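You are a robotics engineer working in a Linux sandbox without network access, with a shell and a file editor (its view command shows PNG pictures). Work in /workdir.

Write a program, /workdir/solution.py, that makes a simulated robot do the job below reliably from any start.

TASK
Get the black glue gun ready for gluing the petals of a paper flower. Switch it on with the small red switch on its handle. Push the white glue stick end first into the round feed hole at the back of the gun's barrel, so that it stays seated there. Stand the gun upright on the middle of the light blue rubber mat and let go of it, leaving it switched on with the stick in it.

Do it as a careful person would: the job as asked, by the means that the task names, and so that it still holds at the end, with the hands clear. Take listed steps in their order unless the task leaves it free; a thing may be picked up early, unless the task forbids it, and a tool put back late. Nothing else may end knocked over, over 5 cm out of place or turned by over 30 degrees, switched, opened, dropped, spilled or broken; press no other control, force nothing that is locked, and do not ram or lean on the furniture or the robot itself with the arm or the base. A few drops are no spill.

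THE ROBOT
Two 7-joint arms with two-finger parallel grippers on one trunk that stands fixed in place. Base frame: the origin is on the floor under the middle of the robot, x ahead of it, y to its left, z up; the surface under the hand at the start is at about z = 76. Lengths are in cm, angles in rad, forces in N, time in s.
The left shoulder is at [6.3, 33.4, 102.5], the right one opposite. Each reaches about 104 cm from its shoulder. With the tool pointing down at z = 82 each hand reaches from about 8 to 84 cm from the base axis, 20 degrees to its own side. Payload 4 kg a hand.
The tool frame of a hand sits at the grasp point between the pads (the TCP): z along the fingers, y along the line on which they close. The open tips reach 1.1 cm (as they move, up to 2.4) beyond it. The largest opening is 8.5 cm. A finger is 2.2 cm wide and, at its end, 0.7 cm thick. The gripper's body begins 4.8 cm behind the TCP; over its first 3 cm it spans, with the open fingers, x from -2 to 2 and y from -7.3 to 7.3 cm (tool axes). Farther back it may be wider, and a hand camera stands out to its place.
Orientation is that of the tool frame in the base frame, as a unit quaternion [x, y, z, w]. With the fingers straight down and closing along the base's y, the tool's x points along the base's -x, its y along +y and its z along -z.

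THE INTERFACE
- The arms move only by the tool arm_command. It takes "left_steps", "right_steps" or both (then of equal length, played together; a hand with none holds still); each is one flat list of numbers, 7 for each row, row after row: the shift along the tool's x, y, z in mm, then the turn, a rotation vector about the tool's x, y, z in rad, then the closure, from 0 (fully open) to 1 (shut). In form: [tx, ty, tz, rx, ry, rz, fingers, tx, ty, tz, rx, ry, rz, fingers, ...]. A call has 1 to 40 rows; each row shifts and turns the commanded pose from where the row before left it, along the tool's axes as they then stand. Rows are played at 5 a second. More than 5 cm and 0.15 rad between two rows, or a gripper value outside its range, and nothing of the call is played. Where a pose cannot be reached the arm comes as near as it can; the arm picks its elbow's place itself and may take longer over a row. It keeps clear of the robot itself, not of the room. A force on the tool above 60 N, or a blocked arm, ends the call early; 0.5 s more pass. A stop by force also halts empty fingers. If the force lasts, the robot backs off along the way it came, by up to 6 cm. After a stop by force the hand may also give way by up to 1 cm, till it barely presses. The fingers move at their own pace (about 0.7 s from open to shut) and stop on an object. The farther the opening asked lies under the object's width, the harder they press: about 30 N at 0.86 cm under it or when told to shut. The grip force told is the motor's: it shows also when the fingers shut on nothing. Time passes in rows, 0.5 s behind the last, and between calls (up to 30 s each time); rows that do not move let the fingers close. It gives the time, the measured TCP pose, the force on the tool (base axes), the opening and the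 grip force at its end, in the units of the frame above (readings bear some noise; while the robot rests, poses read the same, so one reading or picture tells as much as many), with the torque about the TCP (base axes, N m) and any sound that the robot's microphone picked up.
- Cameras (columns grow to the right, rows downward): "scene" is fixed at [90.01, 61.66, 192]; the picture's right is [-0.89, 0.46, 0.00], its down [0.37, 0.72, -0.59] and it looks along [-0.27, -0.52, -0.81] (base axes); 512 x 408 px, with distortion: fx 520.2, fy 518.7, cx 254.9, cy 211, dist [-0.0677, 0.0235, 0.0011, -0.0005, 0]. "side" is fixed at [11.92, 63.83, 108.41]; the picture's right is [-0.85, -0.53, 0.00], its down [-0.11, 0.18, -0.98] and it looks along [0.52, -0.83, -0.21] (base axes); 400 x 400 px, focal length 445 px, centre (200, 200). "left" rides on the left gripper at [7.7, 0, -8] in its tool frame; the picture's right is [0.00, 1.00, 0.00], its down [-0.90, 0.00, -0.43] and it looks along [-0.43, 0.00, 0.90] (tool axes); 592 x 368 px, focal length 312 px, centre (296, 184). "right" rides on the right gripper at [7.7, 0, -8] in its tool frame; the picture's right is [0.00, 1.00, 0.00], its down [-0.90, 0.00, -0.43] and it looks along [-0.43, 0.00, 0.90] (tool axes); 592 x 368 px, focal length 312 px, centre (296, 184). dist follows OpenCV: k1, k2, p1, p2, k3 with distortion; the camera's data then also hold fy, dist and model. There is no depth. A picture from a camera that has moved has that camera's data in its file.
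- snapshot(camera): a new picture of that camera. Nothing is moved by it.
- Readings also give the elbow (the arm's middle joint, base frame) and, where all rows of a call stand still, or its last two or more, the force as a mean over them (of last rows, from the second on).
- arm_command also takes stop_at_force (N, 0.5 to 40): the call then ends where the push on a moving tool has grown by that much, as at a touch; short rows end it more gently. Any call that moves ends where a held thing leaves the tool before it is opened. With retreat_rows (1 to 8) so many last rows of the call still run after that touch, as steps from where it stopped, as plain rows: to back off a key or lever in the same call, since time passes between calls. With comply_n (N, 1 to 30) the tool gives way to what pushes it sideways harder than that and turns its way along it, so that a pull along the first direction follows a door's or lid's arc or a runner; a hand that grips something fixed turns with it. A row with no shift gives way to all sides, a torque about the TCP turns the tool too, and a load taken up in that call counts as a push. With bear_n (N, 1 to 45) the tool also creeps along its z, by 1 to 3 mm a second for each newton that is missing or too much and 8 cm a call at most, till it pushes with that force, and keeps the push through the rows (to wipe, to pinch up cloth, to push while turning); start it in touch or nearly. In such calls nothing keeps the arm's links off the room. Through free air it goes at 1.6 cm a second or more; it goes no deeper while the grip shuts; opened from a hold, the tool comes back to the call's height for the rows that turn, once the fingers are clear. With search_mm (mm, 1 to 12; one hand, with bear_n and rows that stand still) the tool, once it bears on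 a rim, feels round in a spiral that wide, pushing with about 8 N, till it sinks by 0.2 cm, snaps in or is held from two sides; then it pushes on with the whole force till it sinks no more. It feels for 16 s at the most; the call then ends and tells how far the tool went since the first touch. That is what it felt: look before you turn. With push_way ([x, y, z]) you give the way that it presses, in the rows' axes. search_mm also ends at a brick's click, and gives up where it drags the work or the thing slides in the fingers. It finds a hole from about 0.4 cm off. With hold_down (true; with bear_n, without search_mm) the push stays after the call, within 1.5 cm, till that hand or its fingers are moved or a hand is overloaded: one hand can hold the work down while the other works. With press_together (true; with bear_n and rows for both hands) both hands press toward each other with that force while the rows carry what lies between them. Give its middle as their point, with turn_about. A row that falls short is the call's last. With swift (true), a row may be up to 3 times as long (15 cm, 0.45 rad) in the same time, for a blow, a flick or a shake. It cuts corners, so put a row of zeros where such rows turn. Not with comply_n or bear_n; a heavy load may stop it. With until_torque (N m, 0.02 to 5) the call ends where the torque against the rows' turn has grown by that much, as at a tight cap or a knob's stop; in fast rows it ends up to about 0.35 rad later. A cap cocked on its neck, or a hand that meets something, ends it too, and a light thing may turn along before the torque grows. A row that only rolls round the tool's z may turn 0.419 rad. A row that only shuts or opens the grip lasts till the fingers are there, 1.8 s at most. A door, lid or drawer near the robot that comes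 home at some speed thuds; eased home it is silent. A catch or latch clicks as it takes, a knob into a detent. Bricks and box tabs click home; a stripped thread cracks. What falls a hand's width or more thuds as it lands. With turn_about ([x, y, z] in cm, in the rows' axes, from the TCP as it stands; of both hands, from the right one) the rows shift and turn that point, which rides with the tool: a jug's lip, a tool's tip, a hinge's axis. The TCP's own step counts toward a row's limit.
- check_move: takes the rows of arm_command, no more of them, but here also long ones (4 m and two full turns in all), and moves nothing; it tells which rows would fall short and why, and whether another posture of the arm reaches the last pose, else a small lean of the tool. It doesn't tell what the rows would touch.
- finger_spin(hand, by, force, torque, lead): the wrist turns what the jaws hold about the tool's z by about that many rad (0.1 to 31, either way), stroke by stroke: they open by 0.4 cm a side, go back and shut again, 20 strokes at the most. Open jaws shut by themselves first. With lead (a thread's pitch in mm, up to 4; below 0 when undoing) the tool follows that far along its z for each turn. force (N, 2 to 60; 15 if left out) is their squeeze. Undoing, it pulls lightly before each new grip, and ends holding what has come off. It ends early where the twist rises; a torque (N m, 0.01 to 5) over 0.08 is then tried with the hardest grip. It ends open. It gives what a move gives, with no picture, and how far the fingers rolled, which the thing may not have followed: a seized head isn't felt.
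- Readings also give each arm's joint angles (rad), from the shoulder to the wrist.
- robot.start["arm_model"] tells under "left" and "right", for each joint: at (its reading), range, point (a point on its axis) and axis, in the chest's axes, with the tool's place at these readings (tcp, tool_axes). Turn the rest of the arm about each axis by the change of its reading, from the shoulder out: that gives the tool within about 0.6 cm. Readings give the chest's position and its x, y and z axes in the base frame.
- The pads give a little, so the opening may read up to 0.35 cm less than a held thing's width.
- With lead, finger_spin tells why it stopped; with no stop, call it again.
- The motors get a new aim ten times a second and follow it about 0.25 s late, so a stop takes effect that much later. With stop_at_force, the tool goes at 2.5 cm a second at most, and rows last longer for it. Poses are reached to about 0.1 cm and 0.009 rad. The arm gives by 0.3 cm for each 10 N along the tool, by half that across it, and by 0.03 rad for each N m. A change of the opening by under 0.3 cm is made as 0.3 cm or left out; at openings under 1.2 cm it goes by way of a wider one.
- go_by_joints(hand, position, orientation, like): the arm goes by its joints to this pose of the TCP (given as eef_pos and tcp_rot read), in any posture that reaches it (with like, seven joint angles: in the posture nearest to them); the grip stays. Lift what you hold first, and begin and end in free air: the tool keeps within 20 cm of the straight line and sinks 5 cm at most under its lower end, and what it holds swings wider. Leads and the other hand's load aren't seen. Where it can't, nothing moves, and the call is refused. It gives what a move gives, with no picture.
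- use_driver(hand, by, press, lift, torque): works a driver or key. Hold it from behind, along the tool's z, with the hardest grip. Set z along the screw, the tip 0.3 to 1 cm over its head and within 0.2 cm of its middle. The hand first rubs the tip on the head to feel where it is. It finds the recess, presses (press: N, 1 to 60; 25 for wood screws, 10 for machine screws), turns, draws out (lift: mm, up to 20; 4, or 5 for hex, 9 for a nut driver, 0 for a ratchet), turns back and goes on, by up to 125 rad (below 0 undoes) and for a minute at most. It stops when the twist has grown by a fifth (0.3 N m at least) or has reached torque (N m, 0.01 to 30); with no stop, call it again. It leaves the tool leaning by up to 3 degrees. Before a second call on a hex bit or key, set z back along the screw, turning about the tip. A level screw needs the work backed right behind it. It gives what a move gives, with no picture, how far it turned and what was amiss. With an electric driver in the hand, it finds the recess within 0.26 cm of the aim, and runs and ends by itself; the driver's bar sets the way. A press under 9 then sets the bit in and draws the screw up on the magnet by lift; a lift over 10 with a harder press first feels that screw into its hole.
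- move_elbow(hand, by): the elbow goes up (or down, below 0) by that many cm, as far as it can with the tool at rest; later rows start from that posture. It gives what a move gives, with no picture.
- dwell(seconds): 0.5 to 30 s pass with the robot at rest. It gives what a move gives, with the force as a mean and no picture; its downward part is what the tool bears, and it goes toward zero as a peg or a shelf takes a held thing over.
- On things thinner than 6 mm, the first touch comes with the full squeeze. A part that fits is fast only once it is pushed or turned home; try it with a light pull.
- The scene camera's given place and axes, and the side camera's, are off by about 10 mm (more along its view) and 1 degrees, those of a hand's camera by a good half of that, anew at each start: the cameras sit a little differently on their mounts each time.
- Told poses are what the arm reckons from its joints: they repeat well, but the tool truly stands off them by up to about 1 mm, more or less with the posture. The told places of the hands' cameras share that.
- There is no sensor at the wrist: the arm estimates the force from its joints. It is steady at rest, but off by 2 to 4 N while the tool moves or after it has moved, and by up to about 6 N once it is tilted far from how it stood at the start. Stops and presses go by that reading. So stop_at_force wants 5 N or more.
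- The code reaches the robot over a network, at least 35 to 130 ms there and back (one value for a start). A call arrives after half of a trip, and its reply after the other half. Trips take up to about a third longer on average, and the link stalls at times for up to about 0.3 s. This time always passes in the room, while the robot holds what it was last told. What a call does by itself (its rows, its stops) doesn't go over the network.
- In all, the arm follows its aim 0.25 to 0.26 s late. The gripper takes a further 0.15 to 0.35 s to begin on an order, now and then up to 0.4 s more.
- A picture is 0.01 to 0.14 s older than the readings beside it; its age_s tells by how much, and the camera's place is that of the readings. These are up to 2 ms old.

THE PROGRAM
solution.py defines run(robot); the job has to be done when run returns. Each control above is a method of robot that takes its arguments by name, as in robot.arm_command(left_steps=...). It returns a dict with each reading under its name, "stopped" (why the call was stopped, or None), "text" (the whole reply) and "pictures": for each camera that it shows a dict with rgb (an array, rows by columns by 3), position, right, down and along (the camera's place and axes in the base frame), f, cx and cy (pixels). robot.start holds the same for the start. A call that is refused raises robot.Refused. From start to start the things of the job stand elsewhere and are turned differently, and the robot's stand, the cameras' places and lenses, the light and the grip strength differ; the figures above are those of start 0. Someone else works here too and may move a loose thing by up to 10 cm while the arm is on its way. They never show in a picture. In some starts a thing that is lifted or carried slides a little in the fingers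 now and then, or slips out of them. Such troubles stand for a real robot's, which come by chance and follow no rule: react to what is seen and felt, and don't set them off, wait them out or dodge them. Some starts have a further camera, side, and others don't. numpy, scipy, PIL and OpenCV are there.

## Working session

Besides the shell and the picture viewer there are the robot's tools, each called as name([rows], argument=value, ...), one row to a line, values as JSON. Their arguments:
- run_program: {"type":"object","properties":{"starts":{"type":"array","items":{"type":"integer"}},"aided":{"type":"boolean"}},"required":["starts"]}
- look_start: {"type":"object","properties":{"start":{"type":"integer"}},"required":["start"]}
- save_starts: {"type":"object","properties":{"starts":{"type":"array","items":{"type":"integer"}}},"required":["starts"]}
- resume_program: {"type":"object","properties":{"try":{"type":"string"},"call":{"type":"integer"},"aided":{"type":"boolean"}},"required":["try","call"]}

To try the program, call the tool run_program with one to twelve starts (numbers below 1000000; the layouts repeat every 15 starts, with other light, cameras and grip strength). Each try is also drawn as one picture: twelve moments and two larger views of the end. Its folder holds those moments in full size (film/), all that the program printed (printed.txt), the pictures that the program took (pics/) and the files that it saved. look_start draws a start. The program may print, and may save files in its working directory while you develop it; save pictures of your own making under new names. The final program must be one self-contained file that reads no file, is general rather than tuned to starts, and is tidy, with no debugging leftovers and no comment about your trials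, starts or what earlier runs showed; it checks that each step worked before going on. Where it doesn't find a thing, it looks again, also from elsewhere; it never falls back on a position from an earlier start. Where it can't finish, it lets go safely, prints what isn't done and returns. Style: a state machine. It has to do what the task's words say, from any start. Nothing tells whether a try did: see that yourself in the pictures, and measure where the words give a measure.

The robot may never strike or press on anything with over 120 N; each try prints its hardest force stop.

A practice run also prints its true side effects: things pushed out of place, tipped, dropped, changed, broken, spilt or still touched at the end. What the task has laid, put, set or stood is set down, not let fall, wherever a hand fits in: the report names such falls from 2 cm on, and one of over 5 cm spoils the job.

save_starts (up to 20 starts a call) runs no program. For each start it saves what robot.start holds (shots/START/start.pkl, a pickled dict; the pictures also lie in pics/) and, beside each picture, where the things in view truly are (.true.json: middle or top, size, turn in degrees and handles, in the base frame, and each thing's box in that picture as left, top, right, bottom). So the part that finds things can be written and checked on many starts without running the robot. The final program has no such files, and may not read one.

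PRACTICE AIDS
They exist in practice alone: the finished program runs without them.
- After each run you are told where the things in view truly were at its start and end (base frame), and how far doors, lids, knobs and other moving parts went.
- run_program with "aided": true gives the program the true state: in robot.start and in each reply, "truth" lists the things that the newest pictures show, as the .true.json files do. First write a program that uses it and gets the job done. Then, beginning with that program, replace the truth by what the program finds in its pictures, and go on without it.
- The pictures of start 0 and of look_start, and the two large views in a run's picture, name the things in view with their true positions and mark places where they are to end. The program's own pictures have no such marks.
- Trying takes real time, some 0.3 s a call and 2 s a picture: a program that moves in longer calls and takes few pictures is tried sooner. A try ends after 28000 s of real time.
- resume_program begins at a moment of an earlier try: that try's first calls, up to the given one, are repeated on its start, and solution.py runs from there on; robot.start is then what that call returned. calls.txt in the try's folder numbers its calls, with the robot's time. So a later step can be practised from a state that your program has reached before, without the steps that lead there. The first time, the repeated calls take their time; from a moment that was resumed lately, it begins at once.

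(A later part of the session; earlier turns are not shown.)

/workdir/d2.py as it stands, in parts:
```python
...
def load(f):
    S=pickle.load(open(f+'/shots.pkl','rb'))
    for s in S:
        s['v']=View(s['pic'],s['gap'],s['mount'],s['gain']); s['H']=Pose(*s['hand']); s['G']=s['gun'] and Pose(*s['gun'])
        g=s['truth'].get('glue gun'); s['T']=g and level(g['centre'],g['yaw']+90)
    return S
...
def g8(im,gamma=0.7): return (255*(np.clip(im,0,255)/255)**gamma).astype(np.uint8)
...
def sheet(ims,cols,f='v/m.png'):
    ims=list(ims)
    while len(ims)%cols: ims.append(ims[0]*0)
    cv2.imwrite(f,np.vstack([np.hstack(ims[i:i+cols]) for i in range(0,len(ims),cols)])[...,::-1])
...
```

```bash
cd /workdir && cat src/d_job.py; cat dev.py; cat sm.py; cat mk.sh
```

```text
# ---------------------------------------------------------------- the job

# Views (azimuth, elevation, distance, roll) that calibrate the right camera; the left mirrors them.
CALIBRATION_VIEWS = ((180, 65, 48, -10), (180, 65, 31, -10), (225, 55, 38, -25),
                     (180, 42, 42, -20), (125, 58, 35, -35), (120, 80, 36, -65))
SEARCH_AIMS = ((80, -12), (60, 0), (75, 20), (70, -32))
WORK_AIM, WORK_HEADING = np.array([54.0, 0.0, TABLE]), 90
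STANDOFF, LIFT = 10.0, 4.0
GUN_WIDTHS, STICK_WIDTHS = (2.5, 3.6), (0.7, 1.4)
LAMP_LIT = 185
MAT_TOLERANCE = 1.0
# Where the stick's tip is tried, across and above the measured middle of the feed hole.
PROBES = ((0, 0), (0, 0.12), (0, -0.12), (0.12, 0), (-0.12, 0), (0.12, 0.2), (-0.12, 0.2), (0.12, -0.2), (-0.12, -0.2))


class State(Enum):
    SURVEY = auto()
    SEARCH = auto()
    INSPECT = auto()
    STAGE = auto()
    SWITCH = auto()
    PICK = auto()
    HOLD = auto()
    FEED = auto()
    CHECK = auto()
    PLACE = auto()
    RECOVER = auto()
    DONE = auto()


class Job:
    """The state machine: each state's method does one step and returns the next state."""

    def __init__(self, robot):
        self.robot = robot
        self.left, self.right = Arm(robot, "left"), Arm(robot, "right")
        self.visits = Counter()
        self.grid, self.room = table_grid((65, 0), 45, 1), None
        self.gun = self.stick = self.mat = None
        self.grasp_on_stick = self.stick_rest = None
        self.switched = self.loaded = self.placed = False
        self.clicked = self.fed = False
        self.lift = 0.0

    def run(self):
        steps = {State.SURVEY: (self.survey, 3), State.SEARCH: (self.search, 8), State.INSPECT: (self.inspect, 30),
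                 State.STAGE: (self.stage, 8), State.SWITCH: (self.switch, 6), State.PICK: (self.pick, 8),
                 State.HOLD: (self.hold, 8), State.FEED: (self.feed, 6), State.CHECK: (self.check, 12),
                 State.PLACE: (self.place, 8), State.RECOVER: (self.recover, 20)}
        state = State.SURVEY
        while state is not State.DONE and self.visits[state] < steps[state][1]:
            self.visits[state] += 1
            try:
                state = steps[state][0]()
            except (Setback, self.robot.Refused) as trouble:
                print(f"{state.name.lower()}: {trouble}")
                state = State.RECOVER
        self.finish()

    def alone(self, arm):
        """The given arm, with the other one out of its way."""
        (self.left if arm is self.right else self.right).park()
        return arm

    # ------------------------------------------------------------ looking

    def survey(self):
        """Calibrate both cameras on the cloth, and map the table."""
        views = []
        for arm in (self.left, self.right):
            mirror = -arm.model.outward
            aim = np.array([60, -mirror * (24 - 6 * self.visits[State.SURVEY]), TABLE])
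            own = [self.alone(arm).look(aim, mirror * azimuth, elevation, distance, mirror * roll)
                   for azimuth, elevation, distance, roll in CALIBRATION_VIEWS]
            arm.mount, arm.gain = calibrate(own, aim)
            views += own
        self.room = free_room(views, self.grid)
        self.stick, self.mat = find_stick(views, (65, 0), 36), find_mat(views, (65, 0), 45)
        return State.SEARCH

    def overview(self, aim):
        """Pictures of the table around a point, from well above it."""
        arm = self.alone(self.left if aim[1] > 10 else self.right)
        aim = np.array([aim[0], aim[1], TABLE])
        return [arm.look(aim, azimuth, 52, 46) for azimuth in (150, 180, 210)]

    def locate(self, arm, find, last, name):
        """Find a flat thing from right above: at its last place, else near it, else anywhere."""
        aims = SEARCH_AIMS if last is None else (None, last.p, *SEARCH_AIMS)
        for aim in aims:
            guess = last if aim is None else find(self.overview(aim), aim, 30)
            for _ in range(3):
                if guess is None:
                    break
                found = find([self.alone(arm).look(guess.p, 180, 78, 30)], guess.p, 18)
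                if found is not None and np.linalg.norm(found.p - guess.p) < 3:
                    return found
                guess = found
        raise Setback(f"the {name} is not in sight")

    def search(self):
        """Find the gun roughly, first near its last place."""
        aim = SEARCH_AIMS[(self.visits[State.SEARCH] - 1) % len(SEARCH_AIMS)] if self.gun is None else self.gun.p
        views = self.overview(aim)
        fits = [fit for fit in (fit_gun(views, guess) for guess in gun_guesses(views)) if fit.kinds >= 2]
        self.gun = upright(max(fits, key=lambda fit: fit.found - fit.missing).pose) if fits else None
        return State.INSPECT if fits else State.SEARCH

    def inspect(self):
        """Measure the gun from close by, see how far the job has got, and choose the next step."""
        arm = self.alone(self.left if self.fed or self.gun.p[1] > 12 else self.right)
        aim = self.gun.at(6 * UP)
        azimuth = bearing(np.array([6, 12 * arm.model.outward, 0]) - aim)
        views = [arm.look(aim, azimuth + turn, 50, 31 if self.fed else 28) for turn in (-38, 0, 38)]
        fits = [fit_gun(views, guess) for guess in [self.gun] + gun_guesses(views, 2)]
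        fit = max(fits, key=lambda fit: fit.found - fit.missing)
        if fit.kinds < 3 or fit.found < max(5, 2 * fit.missing):
            self.gun = None if self.visits[State.SEARCH] % 2 == 0 else self.gun
            return State.SEARCH
        moved, self.gun = apart(fit.pose, self.gun), upright(fit.pose)
        if moved > 6:
            return State.INSPECT
        if self.visits[State.SWITCH] and not self.switched:
            self.switched = lamp_glow(views, fit.pose) > LAMP_LIT or (self.clicked and self.visits[State.SWITCH] > 2)
        self.fed = self.loaded = self.fed and stick_depth(views, fit.pose) > SEAT_DEPTH - 0.6
        if self.loaded:
            return State.CHECK
        if self.stick is None:
            self.stick = self.locate(self.right, find_stick, None, "stick")
        if not self.workable(self.gun, 25, 1.0):
            return State.STAGE
        return State.PICK if self.switched else State.SWITCH

    def check(self):
        """See where the mat lies now, and whether the gun stands on its middle."""
        self.mat = self.locate(self.left, find_mat, self.mat, "mat")
        self.placed = np.linalg.norm((self.mat.p - self.gun.p)[:2]) < MAT_TOLERANCE
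        return State.DONE if self.placed else State.PLACE

    # ------------------------------------------------------------ carrying the gun

    def approach(self, arm, grasp, gap, onward=()):
        """Bring the open hand astride the gun, after a last look that the gun is still there."""
        hand = self.gun @ grasp
        arm.grip(gap)
        arm.travel([hand.back(STANDOFF), hand, *onward])
        if not gun_is_at(arm.picture(), self.gun):
            raise Setback("the gun is no longer where it was")
        if arm.feel(hand, force=10):
            raise Setback("the hand met something on its way to the gun")

    def take_gun(self, arm, grasp, onward=()):
        self.approach(arm, grasp, 6.5, onward)
        arm.grip(0)
        if not GUN_WIDTHS[0] < arm.gap < GUN_WIDTHS[1]:
            raise Setback("the fingers did not close on the gun")

    def let_go(self, arm):
        """Open the fingers gently and draw them back."""
        if arm.closure == 1:
            arm.grip(arm.gap + 0.8 if arm.gap > 0.5 else 3)
        arm.grip(min(arm.gap + 2.5, 6.5))
        arm.move(arm.pose.back(STANDOFF))

    def set_down(self, arm, *path):
        """Lower what the hand holds; a touch well above the table has to repeat to count."""
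        if arm.feel(*path, force=5) and arm.pose.p[2] > path[-1].p[2] + 0.8:
            arm.feel(arm.pose.moved((path[-1].p[2] - arm.pose.p[2]) * UP), force=6)
        self.let_go(arm)

    def carry(self, goals, grasps):
        """Carry the gun to the cheapest goal, with whichever hand and grasp make that easiest.

        Each goal is (cost, pose). The gun is never turned in a way that winds up its cord.
        """
        best, options = np.inf, product(goals, enumerate(grasps), (self.right, self.left))
        for (price, goal), (rank, grasp), arm in sorted(options, key=lambda o: o[0][0] + 0.08 * o[1][0]):
            if price + 0.08 * rank + 0.5 > best:
                break
            turn = wrapped(goal.heading, -120) - wrapped(self.gun.heading, -120)
            path = [level(self.gun.p + t * (goal.p - self.gun.p), self.gun.heading + t * turn, TABLE + LIFT) @ grasp
                    for t in np.linspace(0, 1, int(abs(turn) / 17) + 3)]
            start, rest = self.gun @ grasp, (goal @ grasp).moved(0.1 * UP)
            cost = price + 0.08 * rank + arm.plan([start.back(STANDOFF), start, *path, rest, rest.back(STANDOFF)]).cost
            if cost < best:
                best, choice = cost, (arm, grasp, path, goal, rest)
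        if best == np.inf:
            raise Setback("no hand can carry the gun there")
        arm, grasp, path, goal, rest = choice
        self.take_gun(self.alone(arm), grasp, [*path, rest, rest.back(STANDOFF)])
        self.lift = LIFT
        arm.move(*path, pace=1.2)
        if not arm.holding:
            raise Setback("the gun slipped out of the fingers")
        self.lift, self.gun = 0.0, upright(goal)
        # The last bit goes backward, which spreads the wire stand instead of folding it.
        self.set_down(arm, rest.moved(1.3 * UP + 0.7 * goal.R[:, 0]), rest)

    def workable(self, gun, slack, margin):
        """Whether both hands can work on the gun there, with room to pick up the stick."""
        handy = abs(wrapped(gun.heading - WORK_HEADING)) < slack and (np.abs(gun.p - WORK_AIM) < [17, 20, 1]).all()
        return handy and any(self.stick_grasps(gun, margin))

    def stage(self):
        """Stand the gun on bare cloth where both hands can work on it."""
        spots = []
        for x, y in product(range(-14, 13, 2), range(-16, 9, 2)):
            spot = level(WORK_AIM + [x, y, 0], WORK_HEADING)
            footprint = spot.at(np.linspace(-11 * FORWARD, 11 * FORWARD, 12)) - self.grid[0, 0]
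            cramped = max(0, 7 - pixels_at(self.room, footprint[None, :, :2]).min())
            spots.append((np.hypot(x, 0.5 * y) + 8 * cramped, spot))
        ranked = (spot for _, spot in sorted(spots, key=lambda entry: entry[0]))
        spot = next((spot for spot in ranked if self.workable(spot, 1, 3.0)), None)
        if spot is None:
            raise Setback("there is no room to work on the gun")
        turn = wrapped(WORK_HEADING, -120) - wrapped(self.gun.heading, -120)
        goals = [(0, spot), (3, level(spot.p, self.gun.heading + 0.55 * turn))]
        self.carry(goals, HANDLE_GRASPS[:4] + BARREL_GRASPS[:4] + HANDLE_GRASPS[4:] + BARREL_GRASPS[4:])
        return State.INSPECT

    def place(self):
        """Stand the gun on the middle of the mat, near a diagonal so that both its feet are on it."""
        goals = []
        for diagonal, askew in product((-1, 1), (0, -12, 12, -25, 25)):
            heading = wrapped(self.mat.heading + diagonal * bearing(MAT_SIZE) + askew, WORK_HEADING - 85, 180)
            price = abs(askew) / 12 + ((heading - WORK_HEADING) / 55) ** 2
            goals.append((price, level(self.mat.p, heading, TABLE + MAT_THICKNESS)))
        self.carry(goals, BARREL_GRASPS)
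        return State.INSPECT

    # ------------------------------------------------------------ switching on

    def switch(self):
        """Pinch the handle over the rocker's raised end."""
        arm = self.alone(self.right)
        self.approach(arm, PINCHES[(self.visits[State.SWITCH] - 1) % len(PINCHES)], 5)
        arm.grip(3)
        self.clicked |= "click" in arm.reply["text"]
        self.let_go(arm)
        return State.INSPECT

    # ------------------------------------------------------------ loading the stick

    def stick_grasps(self, gun, margin):
        """Hand poses on the lying stick that are in reach and clear of the gun, the best first.

        A stick that lies too far off is taken askew; it swings into line as the fingers close.
        """
        toward_gun = gun.heading + wrapped(self.stick.heading - gun.heading, -90, 180)
        for askew, end in product((0, -20, 20, -40, 40), (0, 180)):
            hand = level(self.stick.p, toward_gun + end + askew, self.stick.p[2]) @ STICK_GRASP
            poses = (hand, hand.back(4), hand.back(8), hand.moved(6 * UP))
            if all(self.right.model.stretch(pose) < WRIST_REACH and clearance(pose, gun) > margin for pose in poses):
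                yield hand

    def measure_grasp(self, shape=STICK):
        """Measure how the stick lies in the right hand, as it may have slid; tells whether it was seen."""
        guess = self.right.pose @ self.grasp_on_stick.inverse()
        stick, share = fit_outline([self.right.picture()], View.whiteness, shape, guess, [0.3, 3, 0.5, 100, 3, 30])
        seen = self.right.holding and share > 0.5
        if seen:
            self.grasp_on_stick = stick.inverse() @ self.right.pose
        return seen

    def pick(self):
        """Pick up the stick and bring it behind the feed hole."""
        arm = self.right
        self.stick = self.locate(arm, find_stick, self.stick, "stick")
        ready = self.gun @ fed(-7) @ STICK_GRASP
        for hand in self.stick_grasps(self.gun, 1.0):
            lifted = [hand.moved(5 * UP), arm.raised(hand, TRANSIT_HEIGHT - 3), ready]
            path = [hand.back(8), hand, *lifted, self.gun @ fed(SEAT_DEPTH) @ STICK_GRASP]
            if arm.plan(path).cost < np.inf:
                break
        else:
            return State.STAGE
        arm.grip(4)
        arm.travel(path)
        if not stick_lies_at(arm.picture(), self.stick):
            raise Setback("the stick is no longer where it was")
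        if arm.feel(hand.moved(0.6 * UP), force=10):
            raise Setback("the hand met something on its way to the stick")
        arm.feel(hand, force=8, pace=0.2)
        arm.grip(0)
        self.grasp_on_stick, self.stick_rest = STICK_GRASP, hand
        if not STICK_WIDTHS[0] < arm.gap < STICK_WIDTHS[1]:
            raise Setback("the fingers did not close on the stick")
        arm.move(*lifted, pace=2)
        if not self.measure_grasp():
            raise Setback("the stick has slid in the fingers")
        return State.HOLD

    def hold(self):
        """Steady the gun by its barrel with the left hand."""
        self.take_gun(self.left, BARREL_GRASPS[0])
        return State.FEED

    def feeding(self, depth, aside=0.0, above=0.0):
        """The right hand's pose that puts the stick's tip at this place by the feed hole."""
        return self.gun @ fed(depth, aside, above) @ self.grasp_on_stick

    def tip(self):
        """Depth, side and height of the held stick's tip in the feed hole."""
        return (self.gun @ MOUTH).local((self.right.pose @ self.grasp_on_stick.inverse()).at(TIP))

    def find_hole(self):
        """Measure the feed hole from both sides with the hand that holds the stick."""
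        views = []
        for aside in (-4.5, 4.5):
            self.right.move(self.feeding(-1.5, aside, 4.8), pace=2)
            views.append(self.right.picture())
        self.right.move(self.feeding(-4, 0, 3), self.feeding(-4), pace=2)
        mouth, share = fit_outline(views, View.redness, RING, self.gun @ MOUTH, [0.5, 0.5, 0.5, 200, 200, 200])
        if share < 0.6:
            raise Setback("the feed hole is not in sight")
        self.gun = self.gun.moved(mouth.p - self.gun.at(MOUTH.p))

    def enter_hole(self):
        """Feel gently for the hole, a little to another side each time that the tip meets the rim."""
        for aside, above in PROBES:
            if not self.measure_grasp():
                raise Setback("the stick has slid in the fingers")
            for depth in (-2.2, -1.2, -0.5):
                self.right.move(self.feeding(depth, aside, above), pace=0.3)
            self.right.feel(self.feeding(1.3, aside, above), force=5, pace=0.1)
            if self.tip()[0] > 0.8:
                return
            self.withdraw()
        raise Setback("the stick did not find the feed hole")

    def along_bore(self, depth):
        """The right hand's pose, moved along the bore until the tip is so deep."""
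        return self.right.pose.moved(self.gun.R @ BORE * (depth - self.tip()[0]))

    def withdraw(self):
        self.right.move(self.along_bore(-3.5), pace=0.7)

    def feed(self):
        """Push the stick home, and let go of it only once the picture shows that it is in."""
        self.find_hole()
        self.enter_hole()
        for force in (6, 9, 12):
            self.right.feel(self.along_bore(SEAT_DEPTH + 0.4), force=force, pace=0.1)
            if self.measure_grasp(STICK_OUTSIDE) and self.tip()[0] > SEAT_DEPTH - 0.35:
                self.fed, self.stick_rest = True, None
                self.let_go(self.right)
                self.right.park()
                self.let_go(self.left)
                return State.INSPECT
        self.withdraw()
        raise Setback("the stick did not go home")

    # ------------------------------------------------------------ setbacks and the end

    def recover(self):
        """Put down whatever is held, free both hands and look at the work anew."""
        if self.right.holding and self.stick_rest is not None:
            rest, self.stick_rest = self.stick_rest, None
            self.right.move(self.right.raised(self.right.pose, TRANSIT_HEIGHT), self.right.raised(rest, TRANSIT_HEIGHT),
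                            rest.moved(5 * UP), pace=2)
            self.set_down(self.right, rest)
        for arm in (self.right, self.left):
            if arm.holding and self.lift:
                self.set_down(arm, arm.pose.moved(-self.lift * UP))
            elif arm.pose.p[2] < TABLE + 18 or arm.closure == 1:
                self.let_go(arm)
        self.lift = 0.0
        if self.room is None:
            return State.SURVEY
        return State.SEARCH if self.gun is None else State.INSPECT

    def finish(self):
        try:
            self.recover()
            self.right.park()
            self.left.park()
        except (Setback, self.robot.Refused) as trouble:
            print(f"The hands may not be clear: {trouble}")
        steps = {"switching the gun on": self.switched, "seating the stick": self.loaded,
                 "standing the gun on the mat": self.placed}
        undone = [name for name, done in steps.items() if not done]
        print("Not done: " + ", ".join(undone) if undone else "The glue gun is on, loaded and standing on its mat.")


def run(robot):
    Job(robot).run()


# ================= development wrapper (logging only) =================
import io, pickle, sys, traceback, time
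LOG = []; SHOTS = []; TRUTH = {}; CUR = {'state': '', 'calls': 0, 'job': None, 'clock': 0}
def log(*a): LOG.append(' '.join(str(x) for x in a))
def r2(v): return '[' + ' '.join('%.2f' % x for x in np.ravel(v)) + ']'
class Proxy:
    def __init__(s, r): s.r = r; s.start = r.start; s.Refused = r.Refused; s.last = r.start; s.note(r.start)
    def note(s, rep):
        for t in rep.get('truth') or []: TRUTH[t['name']] = t
    def __getattr__(s, name):
        def call(**k):
            CUR['calls'] += 1
            rep = getattr(s.r, name)(**k); s.note(rep)
            if name == 'snapshot':
                c = k['camera']; job = CUR['job']; arm = getattr(job, c, None)
                SHOTS.append(dict(cam=c, pic=rep['pictures'][c], truth=dict(TRUTH), state=CUR['state'], call=CUR['calls'], gap=arm and arm.gap, mount=arm and arm.mount, gain=arm and arm.gain, hand=arm and (arm.pose.p, arm.pose.R), gun=job.gun and (job.gun.p, job.gun.R)))
                log('   #%d snap %d %s' % (CUR['calls'], len(SHOTS) - 1, c))
            else:
                h = k.get('hand') or ('left' if 'left_steps' in k else 'right'); s.last = rep; CUR['clock'] = rep['clock']
                extra = [l[:60] for l in rep['text'].split('\n') if not l.startswith(('clock', 'left_', 'right_', 'chest', 'left joints', 'right joints'))]
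                log('   #%d %.1f %s %s' % (CUR['calls'], rep['clock'], h[0], 'JOINTS' if name != 'arm_command' else 'n%d' % (len(k[h + '_steps']) // 7)), k.get('stop_at_force', ''), r2(rep[h + '_eef_pos']), 'F', rep[h + '_ft_force'], 'gap', rep[h + '_finger_gap'], 'STOP' if rep['stopped'] else '', *extra)
                job = CUR['job']
                if CUR['state'] == 'feed' and h == 'right' and job.right.closure == 1: job.right.reply = rep; LOG[-1] += ' TIP ' + r2(job.tip())
            return rep
        return call
def true_gun():
    g = TRUTH.get('glue gun')
    return g and level(g['centre'], g['yaw'] + 90)
def perr(a, t): return '%s %s' % (r2(t.local(a.at(5 * UP)) - 5 * UP), r2(np.degrees(rotvec(t.R.T @ a.R))))
def wrap_state(name):
    f = getattr(Job, name)
    def g(self):
        CUR['state'] = name; t = time.process_time(); log('==', name, 'call', CUR['calls'], 't %.0f' % CUR['clock'])
        try: return f(self)
        except Exception as e: log('!! ', name, repr(e)[:200]); raise
        finally:
            tg = true_gun(); T = TRUTH
            log(' = cpu %.1f' % (time.process_time() - t), 'gun', self.gun and (r2(self.gun.p[:2]), round(self.gun.heading)), 'err', tg and self.gun and perr(self.gun, tg), 'tilt', tg and T['glue gun']['tilt'], 'stand', T.get('wire stand', {}).get('now'), 'on', self.switched, 'loaded', self.loaded,
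                'stick', self.stick and r2([*self.stick.p[:2], self.stick.heading]), 'mat', self.mat and r2([*self.mat.p[:2], self.mat.heading]))
    setattr(Job, name, g)
for n in 'survey search inspect stage switch pick hold feed check place recover'.split(): wrap_state(n)
def wrap_fn(name, show):
    f = globals()[name]
    def g(*a, **k):
        r = f(*a, **k); log('  .', name, show(r, *a)); return r
    globals()[name] = g
wrap_fn('fit_gun', lambda r, *a: '%s %.0f found %d missing %d kinds %d %s' % (r2(r.pose.p), r.pose.heading, r.found, r.missing, r.kinds, perr(r.pose, true_gun()) if true_gun() else ''))
wrap_fn('fit_outline', lambda r, v, sh, shape, guess, *a: '%s share %.2f shift %s turn %s at %s' % (sh.__name__, r[1], r2(guess.local(r[0].p)), r2(np.degrees(rotvec(guess.R.T @ r[0].R))), r2(r[0].p)))
wrap_fn('lamp_glow', lambda r, *a: r)
wrap_fn('calibrate', lambda r, *a: r2(r[0][:3]) + r2(np.degrees(r[0][3:])) + r2(r[1]))
wrap_fn('gun_is_at', lambda r, v, g: (r, [(s.name, s.pixel is not None and round(float(np.linalg.norm(v.project(g.at(s.point)) - s.pixel) / v.scale(g.at(s.point))), 2)) for s in sightings(v, g, 0.8)]))
wrap_fn('find_mat', lambda r, *a: r and r2([*r.p[:2], r.heading]))
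wrap_fn('find_stick', lambda r, *a: r and r2([*r.p[:2], r.heading]))
def run(robot):
    job = CUR['job'] = Job(Proxy(robot))
    try: job.run()
    except Exception: log(traceback.format_exc()); print('CRASH', traceback.format_exc()[-300:])
    finally:
        log('END t %.0f' % CUR['clock'], dict((k.name, v) for k, v in job.visits.items()))
        open('log.txt', 'w').write('\n'.join(LOG) + '\n'); pickle.dump(SHOTS, open('shots.pkl', 'wb'))
import sys,glob,re
for f in sorted(glob.glob('runs/'+sys.argv[1]+'/log.txt'),key=lambda f:int(re.search(r'start(\d+)',f).group(1))):
    L=open(f).read().split('\n'); out=[]; st=''
    for l in L:
        if l.startswith('=='): st=l.split()[1]
        if l.startswith(' = '):
            m=re.search(r'tilt (\S+) stand (\S+)',l); out.append(st[:2]+(':%s/%s'%m.groups() if st in('stage','feed','place') else ''))
        if l.startswith('!!'): out.append('!!'+l[3:70])
    print(f.split('/')[1],' '.join(out))
    if len(sys.argv)>2:
        print('    ',' '.join(re.search(r'TIP (.*)',l).group(1)+('S' if 'STOP' in l else '') for l in L if 'TIP' in l and float(re.search(r'TIP \[(\S+)',l).group(1))>-1.35))
cd /workdir; cat src/a_geometry.py src/b_vision.py src/c_arm.py src/d_job.py > prog.py
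if [ "$1" = final ]; then cp prog.py solution.py; else cat prog.py dev.py > solution.py; fi
python3 -c "import solution" && wc -l prog.py
```

run_program(starts=[31,37,38,41], aided=true)

```text
start 31: the program ran to its end; ended at 333 s after 150 calls; force stops 0; side effects: none; picture: runs/017_start31/film.png
truly, at the start (base frame, cm): hot glue stick middle [75.0, -3.0, 76.5], turned 0.0 degrees; glue gun's feed hole top [92.1, -16.6, 84.8], turned -103.0 degrees; glue gun middle [89.6, -16.0, 82.1], turned -103.0 degrees; silicone drip mat middle [66.7, 18.9, 76.1], turned 154.0 degrees; bamboo skewer middle [55.0, 45.0, 76.1], turned -90.0 degrees
truly, at the end (base frame, cm): glue gun switch middle [65.6, 14.5, 79.8], turned to 12.0 degrees (shut -12.0, open 12.0); hot glue stick middle [66.7, 17.5, 88.1], turned 9.0 degrees; glue gun's feed hole top [66.1, 21.3, 84.8], turned 9.0 degrees; glue gun middle [66.5, 18.8, 82.1], turned 9.0 degrees; silicone drip mat middle [66.7, 18.9, 76.1], turned 154.0 degrees; bamboo skewer middle [55.0, 45.0, 76.1], turned -90.0 degrees; wire stand middle [65.4, 25.7, 76.6], turned to -0.0 degrees (shut 0.0, open 95.0); glue gun trigger middle [66.3, 20.5, 79.5], turned to -0.0 degrees (shut 0.0, open 18.0)
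truly, parts that move: glue gun switch turns from -12 (shut) to 12 (open) degrees: -12 at the start, -12 to 12 on the way, 12 at the end; glue gun trigger turns from 0 (shut) to 18 (open) degrees: -0 at the start, -0 to -0 on the way, -0 at the end; pliers handle turns from 0 (shut) to 24 (open) degrees: 12 at the start, 12 to 12 on the way, 12 at the end; wire stand turns from 0 (shut) to 95 (open) degrees: 0.8 at the start, -0 to 0.9 on the way, -0 at the end
The glue gun is on, loaded and standing on its mat.

start 37: the program ran to its end; ended at 318 s after 150 calls; force stops 0; side effects: none; picture: runs/017_start37/film.png
truly, at the start (base frame, cm): hot glue stick middle [75.0, -3.0, 76.5], turned 0.0 degrees; glue gun's feed hole top [84.2, -4.3, 84.8], turned -17.0 degrees; glue gun middle [83.5, -6.8, 82.1], turned -17.0 degrees; silicone drip mat middle [71.0, 21.2, 76.1], turned -111.0 degrees
truly, at the end (base frame, cm): glue gun switch middle [71.2, 16.6, 79.8], turned to 12.0 degrees (shut -12.0, open 12.0); hot glue stick middle [71.3, 19.8, 88.1], turned 27.0 degrees; glue gun's feed hole top [69.6, 23.2, 84.8], turned 27.0 degrees; glue gun middle [70.7, 21.0, 82.1], turned 27.0 degrees; silicone drip mat middle [71.0, 21.2, 76.1], turned -111.0 degrees; bamboo skewer middle [55.0, 45.0, 76.1], turned -90.0 degrees
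truly, parts that move: glue gun switch turns from -12 (shut) to 12 (open) degrees: -12 at the start, -12 to 12 on the way, 12 at the end; wire stand turns from 0 (shut) to 95 (open) degrees: 0.7 at the start, 0.6 to 2.7 on the way, 1.2 at the end; glue gun trigger turns from 0 (shut) to 18 (open) degrees: -0 at the start, -0 to -0 on the way, -0 at the end; pliers handle turns from 0 (shut) to 24 (open) degrees: 12 at the start, 12 to 12 on the way, 12 at the end
The glue gun is on, loaded and standing on its mat.

start 38: the program ran to its end; ended at 347 s after 177 calls; force stops 0; side effects: none; picture: runs/017_start38/film.png
truly, at the start (base frame, cm): hot glue stick middle [55.0, -3.0, 76.5], turned 0.0 degrees; glue gun's feed hole top [71.0, -12.3, 84.8], turned 91.0 degrees; glue gun middle [73.6, -12.2, 82.1], turned 91.0 degrees; silicone drip mat middle [55.8, 18.4, 76.1], turned -57.0 degrees
truly, at the end (base frame, cm): glue gun switch middle [52.9, 14.8, 79.9], turned to 12.0 degrees (shut -12.0, open 12.0); hot glue stick middle [55.4, 17.0, 88.3], turned 141.0 degrees; glue gun's feed hole top [56.3, 20.7, 85.0], turned -17.0 degrees; glue gun middle [55.6, 18.2, 82.3], turned -17.0 degrees; silicone drip mat middle [55.8, 18.4, 76.1], turned -57.0 degrees; crepe petal middle [51.7, 43.2, 76.1], its own corners [[49.1, 42.0, 76.2], [53.1, 41.1, 76.2], [53.7, 44.7, 76.2], [49.6, 45.2, 76.1]], 100% lying open; crepe petal middle [52.8, 49.2, 76.2], its own corners [[50.8, 47.2, 76.2], [54.8, 47.8, 76.1], [54.1, 51.2, 76.1], [50.2, 50.3, 76.2]], 100% lying open; glue gun cord middle [50.2, -25.9, 76.8]; crepe petal middle [50.4, 56.2, 76.1], its own corners [[49.1, 53.7, 76.2], [52.7, 55.4, 76.2], [51.0, 58.6, 76.2],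 [47.6, 56.5, 76.2]], 100% lying open; glue gun trigger middle [56.1, 19.8, 79.7], turned to -0.0 degrees (shut 0.0, open 18.0); wire stand middle [57.4, 24.3, 76.7], turned to 21.3 degrees (shut 0.0, open 95.0); crepe petal middle [62.9, 42.8, 76.2], its own corners [[61.0, 40.7, 76.2], [65.0, 41.5, 76.1], [64.1, 44.9, 76.1], [60.3, 43.7, 76.2]], 100% lying open; crepe petal middle [64.2, 49.4, 76.1], its own corners [[61.5, 48.6, 76.2], [65.3, 47.2, 76.2], [66.4, 50.6, 76.2], [62.4, 51.6, 76.2]], 100% lying open; crepe petal middle [54.2, 62.7, 76.1], its own corners [[51.7, 61.4, 76.2], [55.7, 60.8, 76.2], [56.1, 64.2, 76.2], [52.0, 64.5, 76.1]], 100% lying open; crepe petal middle [61.3, 55.6, 76.1], its own corners [[59.1, 53.8, 76.2], [63.2, 53.9, 76.2], [62.8, 57.5, 76.2], [58.8, 57.0, 76.1]], 100% lying open
truly, parts that move: wire stand turns from 0 (shut) to 95 (open) degrees: 0.9 at the start, 0.7 to 21.3 on the way, 21.3 at the end; glue gun trigger turns from 0 (shut) to 18 (open) degrees: -0 at the start, -0 to -0 on the way, -0 at the end; pliers handle turns from 0 (shut) to 24 (open) degrees: 12 at the start, 12 to 12 on the way, 12 at the end; glue gun switch turns from -12 (shut) to 12 (open) degrees: -12 at the start, -12 to 12 on the way, 12 at the end
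The glue gun is on, loaded and standing on its mat.

start 41: the program ran to its end; ended at 1504 s after 762 calls; force stops 0; side effects: none; picture: runs/017_start41/film.png
truly, at the start (base frame, cm): glue gun switch middle [86.5, -0.6, 79.7], turned to -12.0 degrees (shut -12.0, open 12.0); hot glue stick middle [70.0, 2.0, 76.5], turned 0.0 degrees; glue gun's feed hole top [93.1, -1.9, 84.8], turned -88.0 degrees; glue gun middle [90.5, -2.0, 82.1], turned -88.0 degrees; silicone drip mat middle [73.0, 23.1, 76.1], turned -114.0 degrees; bamboo skewer middle [50.0, 50.0, 76.1], turned -90.0 degrees; crepe petal middle [66.7, 48.2, 76.1], its own corners [[64.1, 47.0, 76.2], [68.1, 46.1, 76.2], [68.7, 49.7, 76.2], [64.6, 50.2, 76.1]], 100% lying open
truly, at the end (base frame, cm): glue gun switch middle [73.2, 18.7, 79.8], turned to 12.0 degrees (shut -12.0, open 12.0); hot glue stick middle [74.0, 22.0, 88.1], turned 23.0 degrees; glue gun's feed hole top [72.4, 25.5, 84.9], turned 23.0 degrees; glue gun middle [73.2, 23.1, 82.2], turned 23.0 degrees; silicone drip mat middle [73.0, 23.1, 76.1], turned -114.0 degrees; bamboo skewer middle [50.0, 50.0, 76.1], turned -90.0 degrees; crepe petal middle [66.7, 48.2, 76.1], its own corners [[64.1, 47.0, 76.2], [68.1, 46.1, 76.2], [68.7, 49.7, 76.2], [64.6, 50.2, 76.1]], 100% lying open
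truly, parts that move: glue gun switch turns from -12 (shut) to 12 (open) degrees: -12 at the start, -12 to 12 on the way, 12 at the end; glue gun trigger turns from 0 (shut) to 18 (open) degrees: -0 at the start, -0 to -0 on the way, -0 at the end; pliers handle turns from 0 (shut) to 24 (open) degrees: 12 at the start, 5.7 to 12 on the way, 5.7 at the end; wire stand turns from 0 (shut) to 95 (open) degrees: 0.8 at the start, 0.8 to 17.6 on the way, 17.6 at the end
check: the mat is not in sight
check: the mat is not in sight
check: the mat is not in sight
check: the mat is not in sight
check: the mat is not in sight
check: the mat is not in sight
check: the mat is not in sight
check: the mat is not in sight
check: the mat is not in sight
Not done: standing the gun on the mat
```

```bash
cd /workdir && python3 sm.py '017*' 1 | cut -c1-900; for s in 31 37 38; do echo $s; grep -E "^==|find_mat|fit_gun|lamp|!!|whiteness" runs/017_start$s/log.txt | cut -c1-170 | grep -vE "^== (hold|pick|feed)" ; done | head -150; cat d2.py
```

```text
017_start31 su se in st:1/0.8 in sw in pi ho fe:1/-0.0 in ch pl:0/-0.0 in ch re
     [-1.18 0.04 -0.05] [-0.49 -0.03 0.00] [1.28 -0.09 -0.02] [3.05 -0.08 -0.00]
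017_start37 su se in st:1/1.0 in sw in pi ho fe:1/2.1 in ch pl:0/1.2 in ch re
     [-1.20 -0.06 -0.02] [-0.43 0.04 -0.02] [1.28 -0.03 0.06] [2.80 -0.09 0.01]S
017_start38 su se in st:1/3.9 in sw in pi ho fe:2/19.6 in ch pl:0/21.3 in ch re
     [-1.18 -0.06 -0.06] [-0.50 -0.04 0.09] [-0.17 -0.05 0.05]S [-1.11 0.08 0.14] [-0.60 -0.01 0.11] [-0.11 -0.10 0.11]S [-1.16 -0.06 -0.16] [-0.50 -0.01 -0.15] [-0.14 -0.07 -0.03]S [-1.21 0.09 0.04] [-0.57 0.14 -0.00] [-0.09 0.06 0.04]S [-1.16 -0.14 -0.01] [-0.56 -0.16 0.06] [-0.05 -0.12 0.01]S [-1.17 0.17 0.16] [-0.51 0.13 0.20] [1.24 0.17 0.25] [2.91 0.19 0.36]S
017_start41 su se in st:1/0.8 in sw in pi ho fe:1/8.9 in ch pl:3/9.3 in !! check Setback('the mat is not in sight') ch re in ch pl:0/15.9 in ch pl:3/17.6 in !! check Setback('the mat is not in sight') ch re in !! check Setback('the mat is not in sight') ch re in !! check Setback('the mat is not in sight') ch re in !! check Setback('the mat is not in sight') ch re in !! check Setback('the mat is not in sight') ch re in !! check Setback('the mat is not in sight') ch re in !! check Setback('the mat is not in sight') ch re in !! check Setback('the mat is not in sight') ch re in re
     [-1.20 -0.00 -0.00] [-0.55 0.05 0.04] [1.39 -0.00 0.02] [2.68 -0.07 0.10]S [2.62 0.02 0.65]S
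31
== survey call 0 t 0
  . find_mat [66.80 19.00 64.00]
== search call 32 t 49
  . fit_gun [89.47 -15.82 76.20] -13 found 7 missing 1 kinds 4 [-0.08 0.14 0.20] [0.10 1.00 -0.20]
  . fit_gun [100.61 -16.67 76.25] -126 found 4 missing 4 kinds 2 [10.93 1.82 0.25] [-0.47 0.38 -112.61]
  . fit_gun [102.41 -18.36 76.07] -139 found 4 missing 4 kinds 2 [13.06 0.60 0.07] [-0.62 -0.01 -125.74]
  . fit_gun [107.12 -21.98 76.05] -158 found 3 missing 3 kinds 2 [18.40 -1.89 0.05] [0.18 -0.07 -144.80]
  . fit_gun [102.88 -21.48 75.83] -68 found 7 missing 2 kinds 5 [13.92 -2.02 -0.19] [-2.12 -4.52 -54.84]
== inspect call 42 t 76
  . fit_gun [89.45 -15.81 76.22] -13 found 6 missing 1 kinds 4 [-0.08 0.14 0.22] [0.15 1.20 0.17]
  . fit_gun [89.45 -15.81 76.22] -13 found 6 missing 1 kinds 4 [-0.08 0.14 0.22] [0.15 1.20 0.16]
  . fit_gun [100.36 -16.91 76.14] -125 found 3 missing 6 kinds 2 [10.72 1.57 0.14] [-0.68 -0.15 -112.32]
== stage call 48 t 83
== inspect call 60 t 122
  . fit_gun [53.93 0.47 76.16] 90 found 14 missing 0 kinds 5 [0.26 0.04 0.16] [0.42 -0.09 1.06]
  . fit_gun [53.93 0.47 76.16] 90 found 14 missing 0 kinds 5 [0.26 0.04 0.16] [0.42 -0.09 1.06]
  . fit_gun [53.93 0.47 76.16] 90 found 14 missing 0 kinds 5 [0.26 0.04 0.16] [0.42 -0.09 1.06]
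== switch call 66 t 130
== inspect call 73 t 146
  . fit_gun [53.97 0.42 76.19] 89 found 11 missing 3 kinds 5 [0.14 0.07 0.19] [0.68 0.19 0.20]
  . fit_gun [53.97 0.42 76.19] 89 found 11 missing 3 kinds 5 [0.14 0.07 0.19] [0.68 0.19 0.20]
  . fit_gun [54.16 5.83 76.41] -97 found 6 missing 2 kinds 3 [5.94 0.03 0.39] [7.10 0.16 173.81]
  . lamp_glow 255.0
  . fit_outline whiteness share 0.92 shift [-0.16 0.34 -0.00] turn [0.00 0.07 -0.12] at [74.95 -2.97 76.55]
  . fit_outline whiteness share 0.94 shift [-0.39 0.15 0.20] turn [-0.00 0.02 0.97] at [53.84 -8.06 95.51]
  . fit_outline whiteness share 0.95 shift [0.23 -0.05 -0.06] turn [-0.00 -0.15 -0.32] at [54.01 -5.52 92.77]
  . fit_outline whiteness share 0.96 shift [-0.16 0.01 0.26] turn [-0.00 -2.41 -0.19] at [54.09 -0.58 88.69]
== inspect call 117 t 241
  . fit_gun [54.07 0.50 76.11] 89 found 14 missing 0 kinds 5 [0.21 -0.08 0.11] [0.16 0.14 0.24]
  . fit_gun [54.10 0.50 76.03] 89 found 14 missing 0 kinds 5 [0.21 -0.13 0.03] [0.35 0.17 0.20]
  . fit_gun [51.86 6.23 76.19] -79 found 5 missing 5 kinds 4 [5.92 2.55 0.18] [-0.93 -5.10 -167.78]
  . fit_outline whiteness share 0.74 shift [-0.13 0.08 0.19] turn [0.01 -1.45 3.49] at [54.01 -0.85 88.19]
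== check call 125 t 260
  . find_mat [66.80 19.00 64.00]
== place call 127 t 265
== inspect call 139 t 302
  . fit_gun [66.64 18.95 76.11] 100 found 14 missing 0 kinds 5 [0.17 -0.16 0.11] [-0.01 0.59 0.70]
  . fit_gun [66.64 18.95 76.11] 100 found 14 missing 0 kinds 5 [0.17 -0.16 0.11] [-0.01 0.59 0.70]
  . fit_gun [66.15 24.72 76.35] -87 found 6 missing 4 kinds 3 [6.24 -0.53 0.34] [5.80 1.10 173.72]
  . fit_outline whiteness share 0.75 shift [-0.16 0.42 0.34] turn [0.00 -2.31 4.63] at [66.42 17.70 88.33]
== check call 147 t 325
  . find_mat [66.80 19.00 64.00]
== recover call 149 t 329
37
== survey call 0 t 0
  . find_mat [70.80 21.40 160.00]
== search call 32 t 46
  . fit_gun [83.44 -6.50 75.96] 75 found 15 missing 0 kinds 5 [0.28 0.11 -0.04] [0.50 0.16 1.61]
  . fit_gun [89.57 -2.98 76.28] -137 found 4 missing 3 kinds 3 [5.56 -4.80 0.28] [2.46 -1.15 149.55]
  . fit_gun [83.44 -6.50 75.96] 75 found 15 missing 0 kinds 5 [0.28 0.11 -0.04] [0.50 0.16 1.61]
  . fit_gun [89.55 -2.92 76.29] -137 found 3 missing 4 kinds 3 [5.60 -4.76 0.29] [2.25 -1.09 149.96]
  . fit_gun [87.88 -1.53 76.32] -125 found 4 missing 4 kinds 3 [6.51 -2.66 0.31] [3.14 0.26 161.93]
== inspect call 42 t 72
  . fit_gun [83.42 -6.71 76.04] 74 found 14 missing 0 kinds 5 [0.09 0.04 0.04] [0.70 0.29 1.05]
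  . fit_gun [83.42 -6.71 76.04] 74 found 14 missing 0 kinds 5 [0.09 0.04 0.04] [0.70 0.29 1.05]
  . fit_gun [83.42 -6.71 76.04] 74 found 14 missing 0 kinds 5 [0.09 0.04 0.04] [0.70 0.29 1.05]
== stage call 48 t 80
== inspect call 60 t 111
  . fit_gun [53.85 -0.03 76.09] 91 found 14 missing 0 kinds 5 [0.18 0.01 0.09] [0.42 0.19 1.56]
  . fit_gun [53.85 -0.03 76.09] 91 found 14 missing 0 kinds 5 [0.18 0.01 0.09] [0.42 0.19 1.56]
  . fit_gun [53.85 -0.03 76.09] 91 found 14 missing 0 kinds 5 [0.18 0.01 0.09] [0.42 0.19 1.56]
== switch call 66 t 119
== inspect call 73 t 135
  . fit_gun [53.97 0.08 76.11] 91 found 14 missing 0 kinds 5 [0.19 -0.01 0.11] [0.58 0.13 1.59]
  . fit_gun [53.97 0.08 76.11] 91 found 14 missing 0 kinds 5 [0.19 -0.01 0.11] [0.58 0.13 1.59]
  . fit_gun [53.81 5.83 76.48] -95 found 5 missing 4 kinds 3 [6.35 0.30 0.46] [7.38 0.29 175.72]
  . lamp_glow 253.0
  . fit_outline whiteness share 0.77 shift [0.32 -0.17 -0.00] turn [-0.00 -0.32 -0.14] at [74.96 -3.17 76.55]
  . fit_outline whiteness share 0.98 shift [-0.52 0.04 -0.07] turn [-0.00 0.61 1.25] at [54.06 -8.63 95.36]
  . fit_outline whiteness share 0.98 shift [0.14 0.01 -0.08] turn [-0.00 -0.17 -0.27] at [54.07 -6.00 92.63]
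  . fit_outline whiteness share 0.96 shift [-0.27 0.02 0.32] turn [-0.00 -2.18 -0.03] at [53.93 -1.38 88.73]
== inspect call 117 t 227
  . fit_gun [53.72 -0.19 76.16] 92 found 13 missing 1 kinds 5 [-0.06 0.21 0.16] [0.80 1.54 2.49]
  . fit_gun [53.73 -0.20 76.13] 91 found 13 missing 1 kinds 5 [-0.07 0.19 0.13] [0.88 1.55 2.47]
  . fit_gun [51.21 5.46 76.00] -75 found 4 missing 6 kinds 3 [5.39 3.08 -0.01] [-0.28 -3.32 -163.53]
  . fit_outline whiteness share 0.71 shift [-0.17 -0.09 -0.06] turn [-0.01 1.07 -0.80] at [54.02 -1.43 88.09]
== check call 125 t 246
  . find_mat [71.00 21.00 160.00]
== place call 127 t 251
== inspect call 139 t 287
  . fit_gun [70.73 20.73 76.08] 120 found 12 missing 2 kinds 5 [-0.08 0.06 0.07] [0.39 1.96 2.75]
  . fit_gun [70.73 20.73 76.08] 120 found 12 missing 2 kinds 5 [-0.08 0.06 0.07] [0.39 1.96 2.75]
  . fit_gun [65.74 24.70 75.99] -47 found 5 missing 6 kinds 4 [5.55 2.78 -0.02] [-0.23 -0.61 -163.81]
  . fit_outline whiteness share 0.67 shift [-0.28 0.00 0.05] turn [-0.00 0.59 0.41] at [71.39 19.76 88.17]
== check call 147 t 310
  . find_mat [71.00 20.80 160.00]
== recover call 149 t 314
38
== survey call 0 t 0
  . find_mat [55.80 18.40 34.00]
== search call 32 t 50
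  . fit_gun [73.69 -12.06 75.94] -179 found 5 missing 0 kinds 3 [-0.14 -0.13 -0.06] [-0.04 -0.50 -0.16]
  . fit_gun [73.66 -12.13 75.94] -178 found 5 missing 0 kinds 3 [-0.09 -0.05 -0.06] [-0.21 -0.23 0.88]
  . fit_gun [53.36 -15.56 76.00] 18 found 1 missing 0 kinds 1 [20.29 3.01 -0.00] [0.00 -0.00 -163.00]
  . fit_gun [73.33 -16.68 76.02] 137 found 2 missing 7 kinds 2 [0.33 4.49 0.02] [-0.08 -0.25 -44.49]
  . fit_gun [73.76 -11.58 76.04] 175 found 3 missing 2 kinds 2 [-0.17 -0.61 0.04] [0.01 0.00 -6.13]
== inspect call 42 t 78
  . fit_gun [73.68 -11.99 75.99] 180 found 5 missing 0 kinds 3 [-0.13 -0.21 -0.01] [-0.06 -0.51 -1.31]
  . fit_gun [73.69 -12.07 75.93] -179 found 5 missing 0 kinds 3 [-0.15 -0.12 -0.07] [-0.07 -0.65 0.22]
  . fit_gun [100.14 -48.69 76.00] -165 found 1 missing 0 kinds 1 [-25.90 36.95 -0.00] [-0.00 0.00 14.27]
== stage call 48 t 86
== inspect call 58 t 111
  . fit_gun [49.85 -15.52 76.33] 94 found 14 missing 0 kinds 5 [0.12 -0.07 0.33] [0.20 1.71 0.40]
  . fit_gun [49.85 -15.52 76.33] 94 found 14 missing 0 kinds 5 [0.12 -0.07 0.33] [0.20 1.71 0.40]
  . fit_gun [47.09 -10.18 76.05] -73 found 4 missing 6 kinds 3 [5.38 2.51 0.05] [1.59 -3.04 -166.55]
== switch call 66 t 122
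== inspect call 73 t 138
  . fit_gun [50.04 -15.39 76.35] 95 found 14 missing 0 kinds 5 [0.16 -0.06 0.35] [0.26 1.73 1.25]
  . fit_gun [50.04 -15.39 76.35] 95 found 14 missing 0 kinds 5 [0.16 -0.06 0.35] [0.26 1.74 1.24]
  . fit_gun [47.31 -9.95 76.10] -72 found 4 missing 6 kinds 3 [5.59 2.46 0.10] [0.32 -2.63 -165.97]
  . lamp_glow 239.0
  . fit_outline whiteness share 1.00 shift [-0.07 -0.01 0.00] turn [0.01 0.18 0.25] at [55.16 -2.97 76.55]
  . fit_outline whiteness share 0.73 shift [-0.34 -0.12 -0.28] turn [-0.04 4.14 -3.92] at [51.00 -23.93 94.90]
  . fit_outline whiteness share 0.88 shift [0.14 0.03 0.19] turn [-0.00 -3.30 0.68] at [50.59 -21.05 92.83]
  . fit_outline whiteness share 0.89 shift [-0.01 -0.02 0.01] turn [0.00 -0.33 0.12] at [50.67 -20.79 93.04]
  . fit_outline whiteness share 0.92 shift [-0.04 -0.00 0.01] turn [0.01 -0.72 0.42] at [50.67 -20.77 93.12]
  . fit_outline whiteness share 0.94 shift [-0.03 0.02 0.04] turn [0.01 -0.19 0.06] at [50.63 -20.89 92.94]
  . fit_outline whiteness share 0.95 shift [-0.02 0.01 0.02] turn [0.00 -0.22 0.25] at [50.57 -20.93 92.95]
  . fit_outline whiteness share 0.97 shift [0.12 0.01 -0.04] turn [0.00 -0.79 0.10] at [50.72 -20.84 92.86]
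  . fit_outline whiteness share 0.87 shift [-0.01 -0.03 0.27] turn [0.01 -3.22 -0.05] at [50.01 -15.84 88.99]
== inspect call 148 t 285
  . fit_gun [50.07 -14.92 76.23] 95 found 10 missing 1 kinds 4 [0.18 -0.13 0.23] [0.68 2.33 1.12]
  . fit_gun [50.10 -14.93 76.15] 95 found 11 missing 1 kinds 4 [0.15 -0.18 0.15] [0.96 2.09 1.19]
  . fit_gun [47.84 -9.23 76.08] -73 found 4 missing 4 kinds 3 [5.78 1.73 0.08] [0.55 0.36 -167.19]
  . fit_outline whiteness share 0.83 shift [-0.22 0.42 0.27] turn [-0.00 0.95 -0.92] at [49.97 -15.91 88.39]
== check call 156 t 300
  . find_mat [55.80 18.40 34.00]
== place call 158 t 304
== inspect call 168 t 331
  . fit_gun [55.77 18.26 76.17] 75 found 10 missing 2 kinds 5 [0.17 -0.10 0.17] [-0.51 0.66 1.81]
  . fit_gun [55.77 18.26 76.17] 75 found 10 missing 2 kinds 5 [0.17 -0.10 0.17] [-0.52 0.66 1.81]
  . fit_gun [56.92 24.47 76.53] -107 found 5 missing 4 kinds 3 [6.71 0.57 0.52] [5.87 0.10 179.42]
  . fit_outline whiteness share 0.81 shift [-0.20 0.13 0.37] turn [0.00 -1.43 6.42] at [55.24 17.17 88.44]
== check call 174 t 339
  . find_mat [55.80 18.40 32.00]
== recover call 176 t 343
import pickle,glob,re
from prog import *
def load(f):
    S=pickle.load(open(f+'/shots.pkl','rb'))
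    for s in S:
        s['v']=View(s['pic'],s['gap'],s['mount'],s['gain']); s['H']=Pose(*s['hand']); s['G']=s['gun'] and Pose(*s['gun'])
        g=s['truth'].get('glue gun'); s['T']=g and level(g['centre'],g['yaw']+90)
    return S
def runs(pat):
    for f in sorted(glob.glob('runs/'+pat)): yield f[5:],load(f)
def g8(im,gamma=0.7): return (255*(np.clip(im,0,255)/255)**gamma).astype(np.uint8)
def zoom(v,uv,half,size,pts=()):
    k=size/(2*half); M=np.array([[k,0,size/2-k*uv[0]],[0,k,size/2-k*uv[1]]])
    im=g8(cv2.warpAffine(v.rgb,M,(size,size),flags=cv2.INTER_CUBIC))
    for P,c in pts:
        for p in P: cv2.circle(im,tuple((M@[*p,1]).round().astype(int)),1,c,-1)
    return im
def sheet(ims,cols,f='v/m.png'):
    ims=list(ims)
    while len(ims)%cols: ims.append(ims[0]*0)
    cv2.imwrite(f,np.vstack([np.hstack(ims[i:i+cols]) for i in range(0,len(ims),cols)])[...,::-1])
def r2(v): return '[' + ' '.join('%.2f' % x for x in np.ravel(v)) + ']'
```

```bash
cd /workdir && grep -E "^==|find_mat|snap|!!" runs/017_start41/log.txt | cut -c1-150 | sed -n 45,110p
```

```text
   #106 snap 33 right
   #108 snap 34 right
== inspect call 115 t 218
   #117 snap 35 left
   #121 snap 36 left
   #123 snap 37 left
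== check call 123 t 241
   #125 snap 38 left
  . find_mat [73.00 23.20 156.00]
== place call 125 t 246
   #130 snap 39 left
== inspect call 137 t 282
   #139 snap 40 left
   #143 snap 41 left
   #145 snap 42 left
== check call 145 t 304
   #149 snap 43 left
  . find_mat None
   #151 snap 44 left
   #153 snap 45 left
   #155 snap 46 left
  . find_mat [72.40 24.40 66.00]
   #157 snap 47 left
  . find_mat None
   #162 snap 48 right
   #164 snap 49 right
   #168 snap 50 right
  . find_mat None
   #172 snap 51 right
   #176 snap 52 right
   #178 snap 53 right
  . find_mat [72.20 24.40 68.00]
   #181 snap 54 left
  . find_mat None
   #183 snap 55 left
   #185 snap 56 left
   #187 snap 57 left
  . find_mat [72.80 23.00 156.00]
   #189 snap 58 left
  . find_mat None
   #194 snap 59 right
   #198 snap 60 right
   #202 snap 61 right
  . find_mat None
!!  check Setback('the mat is not in sight')
== recover call 202 t 411
== inspect call 202 t 411
   #205 snap 62 left
   #207 snap 63 left
   #209 snap 64 left
== check call 209 t 421
   #213 snap 65 left
  . find_mat [72.40 24.40 64.00]
== place call 213 t 427
   #218 snap 66 left
== inspect call 225 t 461
   #227 snap 67 left
   #231 snap 68 left
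   #233 snap 69 left
== check call 233 t 485
   #235 snap 70 left
  . find_mat [73.00 23.20 156.00]
== place call 235 t 488
   #240 snap 71 left
== inspect call 247 t 522
   #249 snap 72 left
```

```bash
cd /workdir && cat > t_m.py <<'E'
from d2 import *
ims=[]
for st,idx in ((41,(38,43,47,65,70)),(31,(-1,)),(37,(-1,)),(38,(-1,))):
    S=load('runs/017_start%d'%st)
    for i in idx:
        v=S[i]['v']; ims.append(cv2.resize(g8(v.rgb,0.9),(444,276),interpolation=cv2.INTER_AREA))
sheet(ims,3 if 0 else 4)
E
python3 t_m.py
```

```text
(no output)
```

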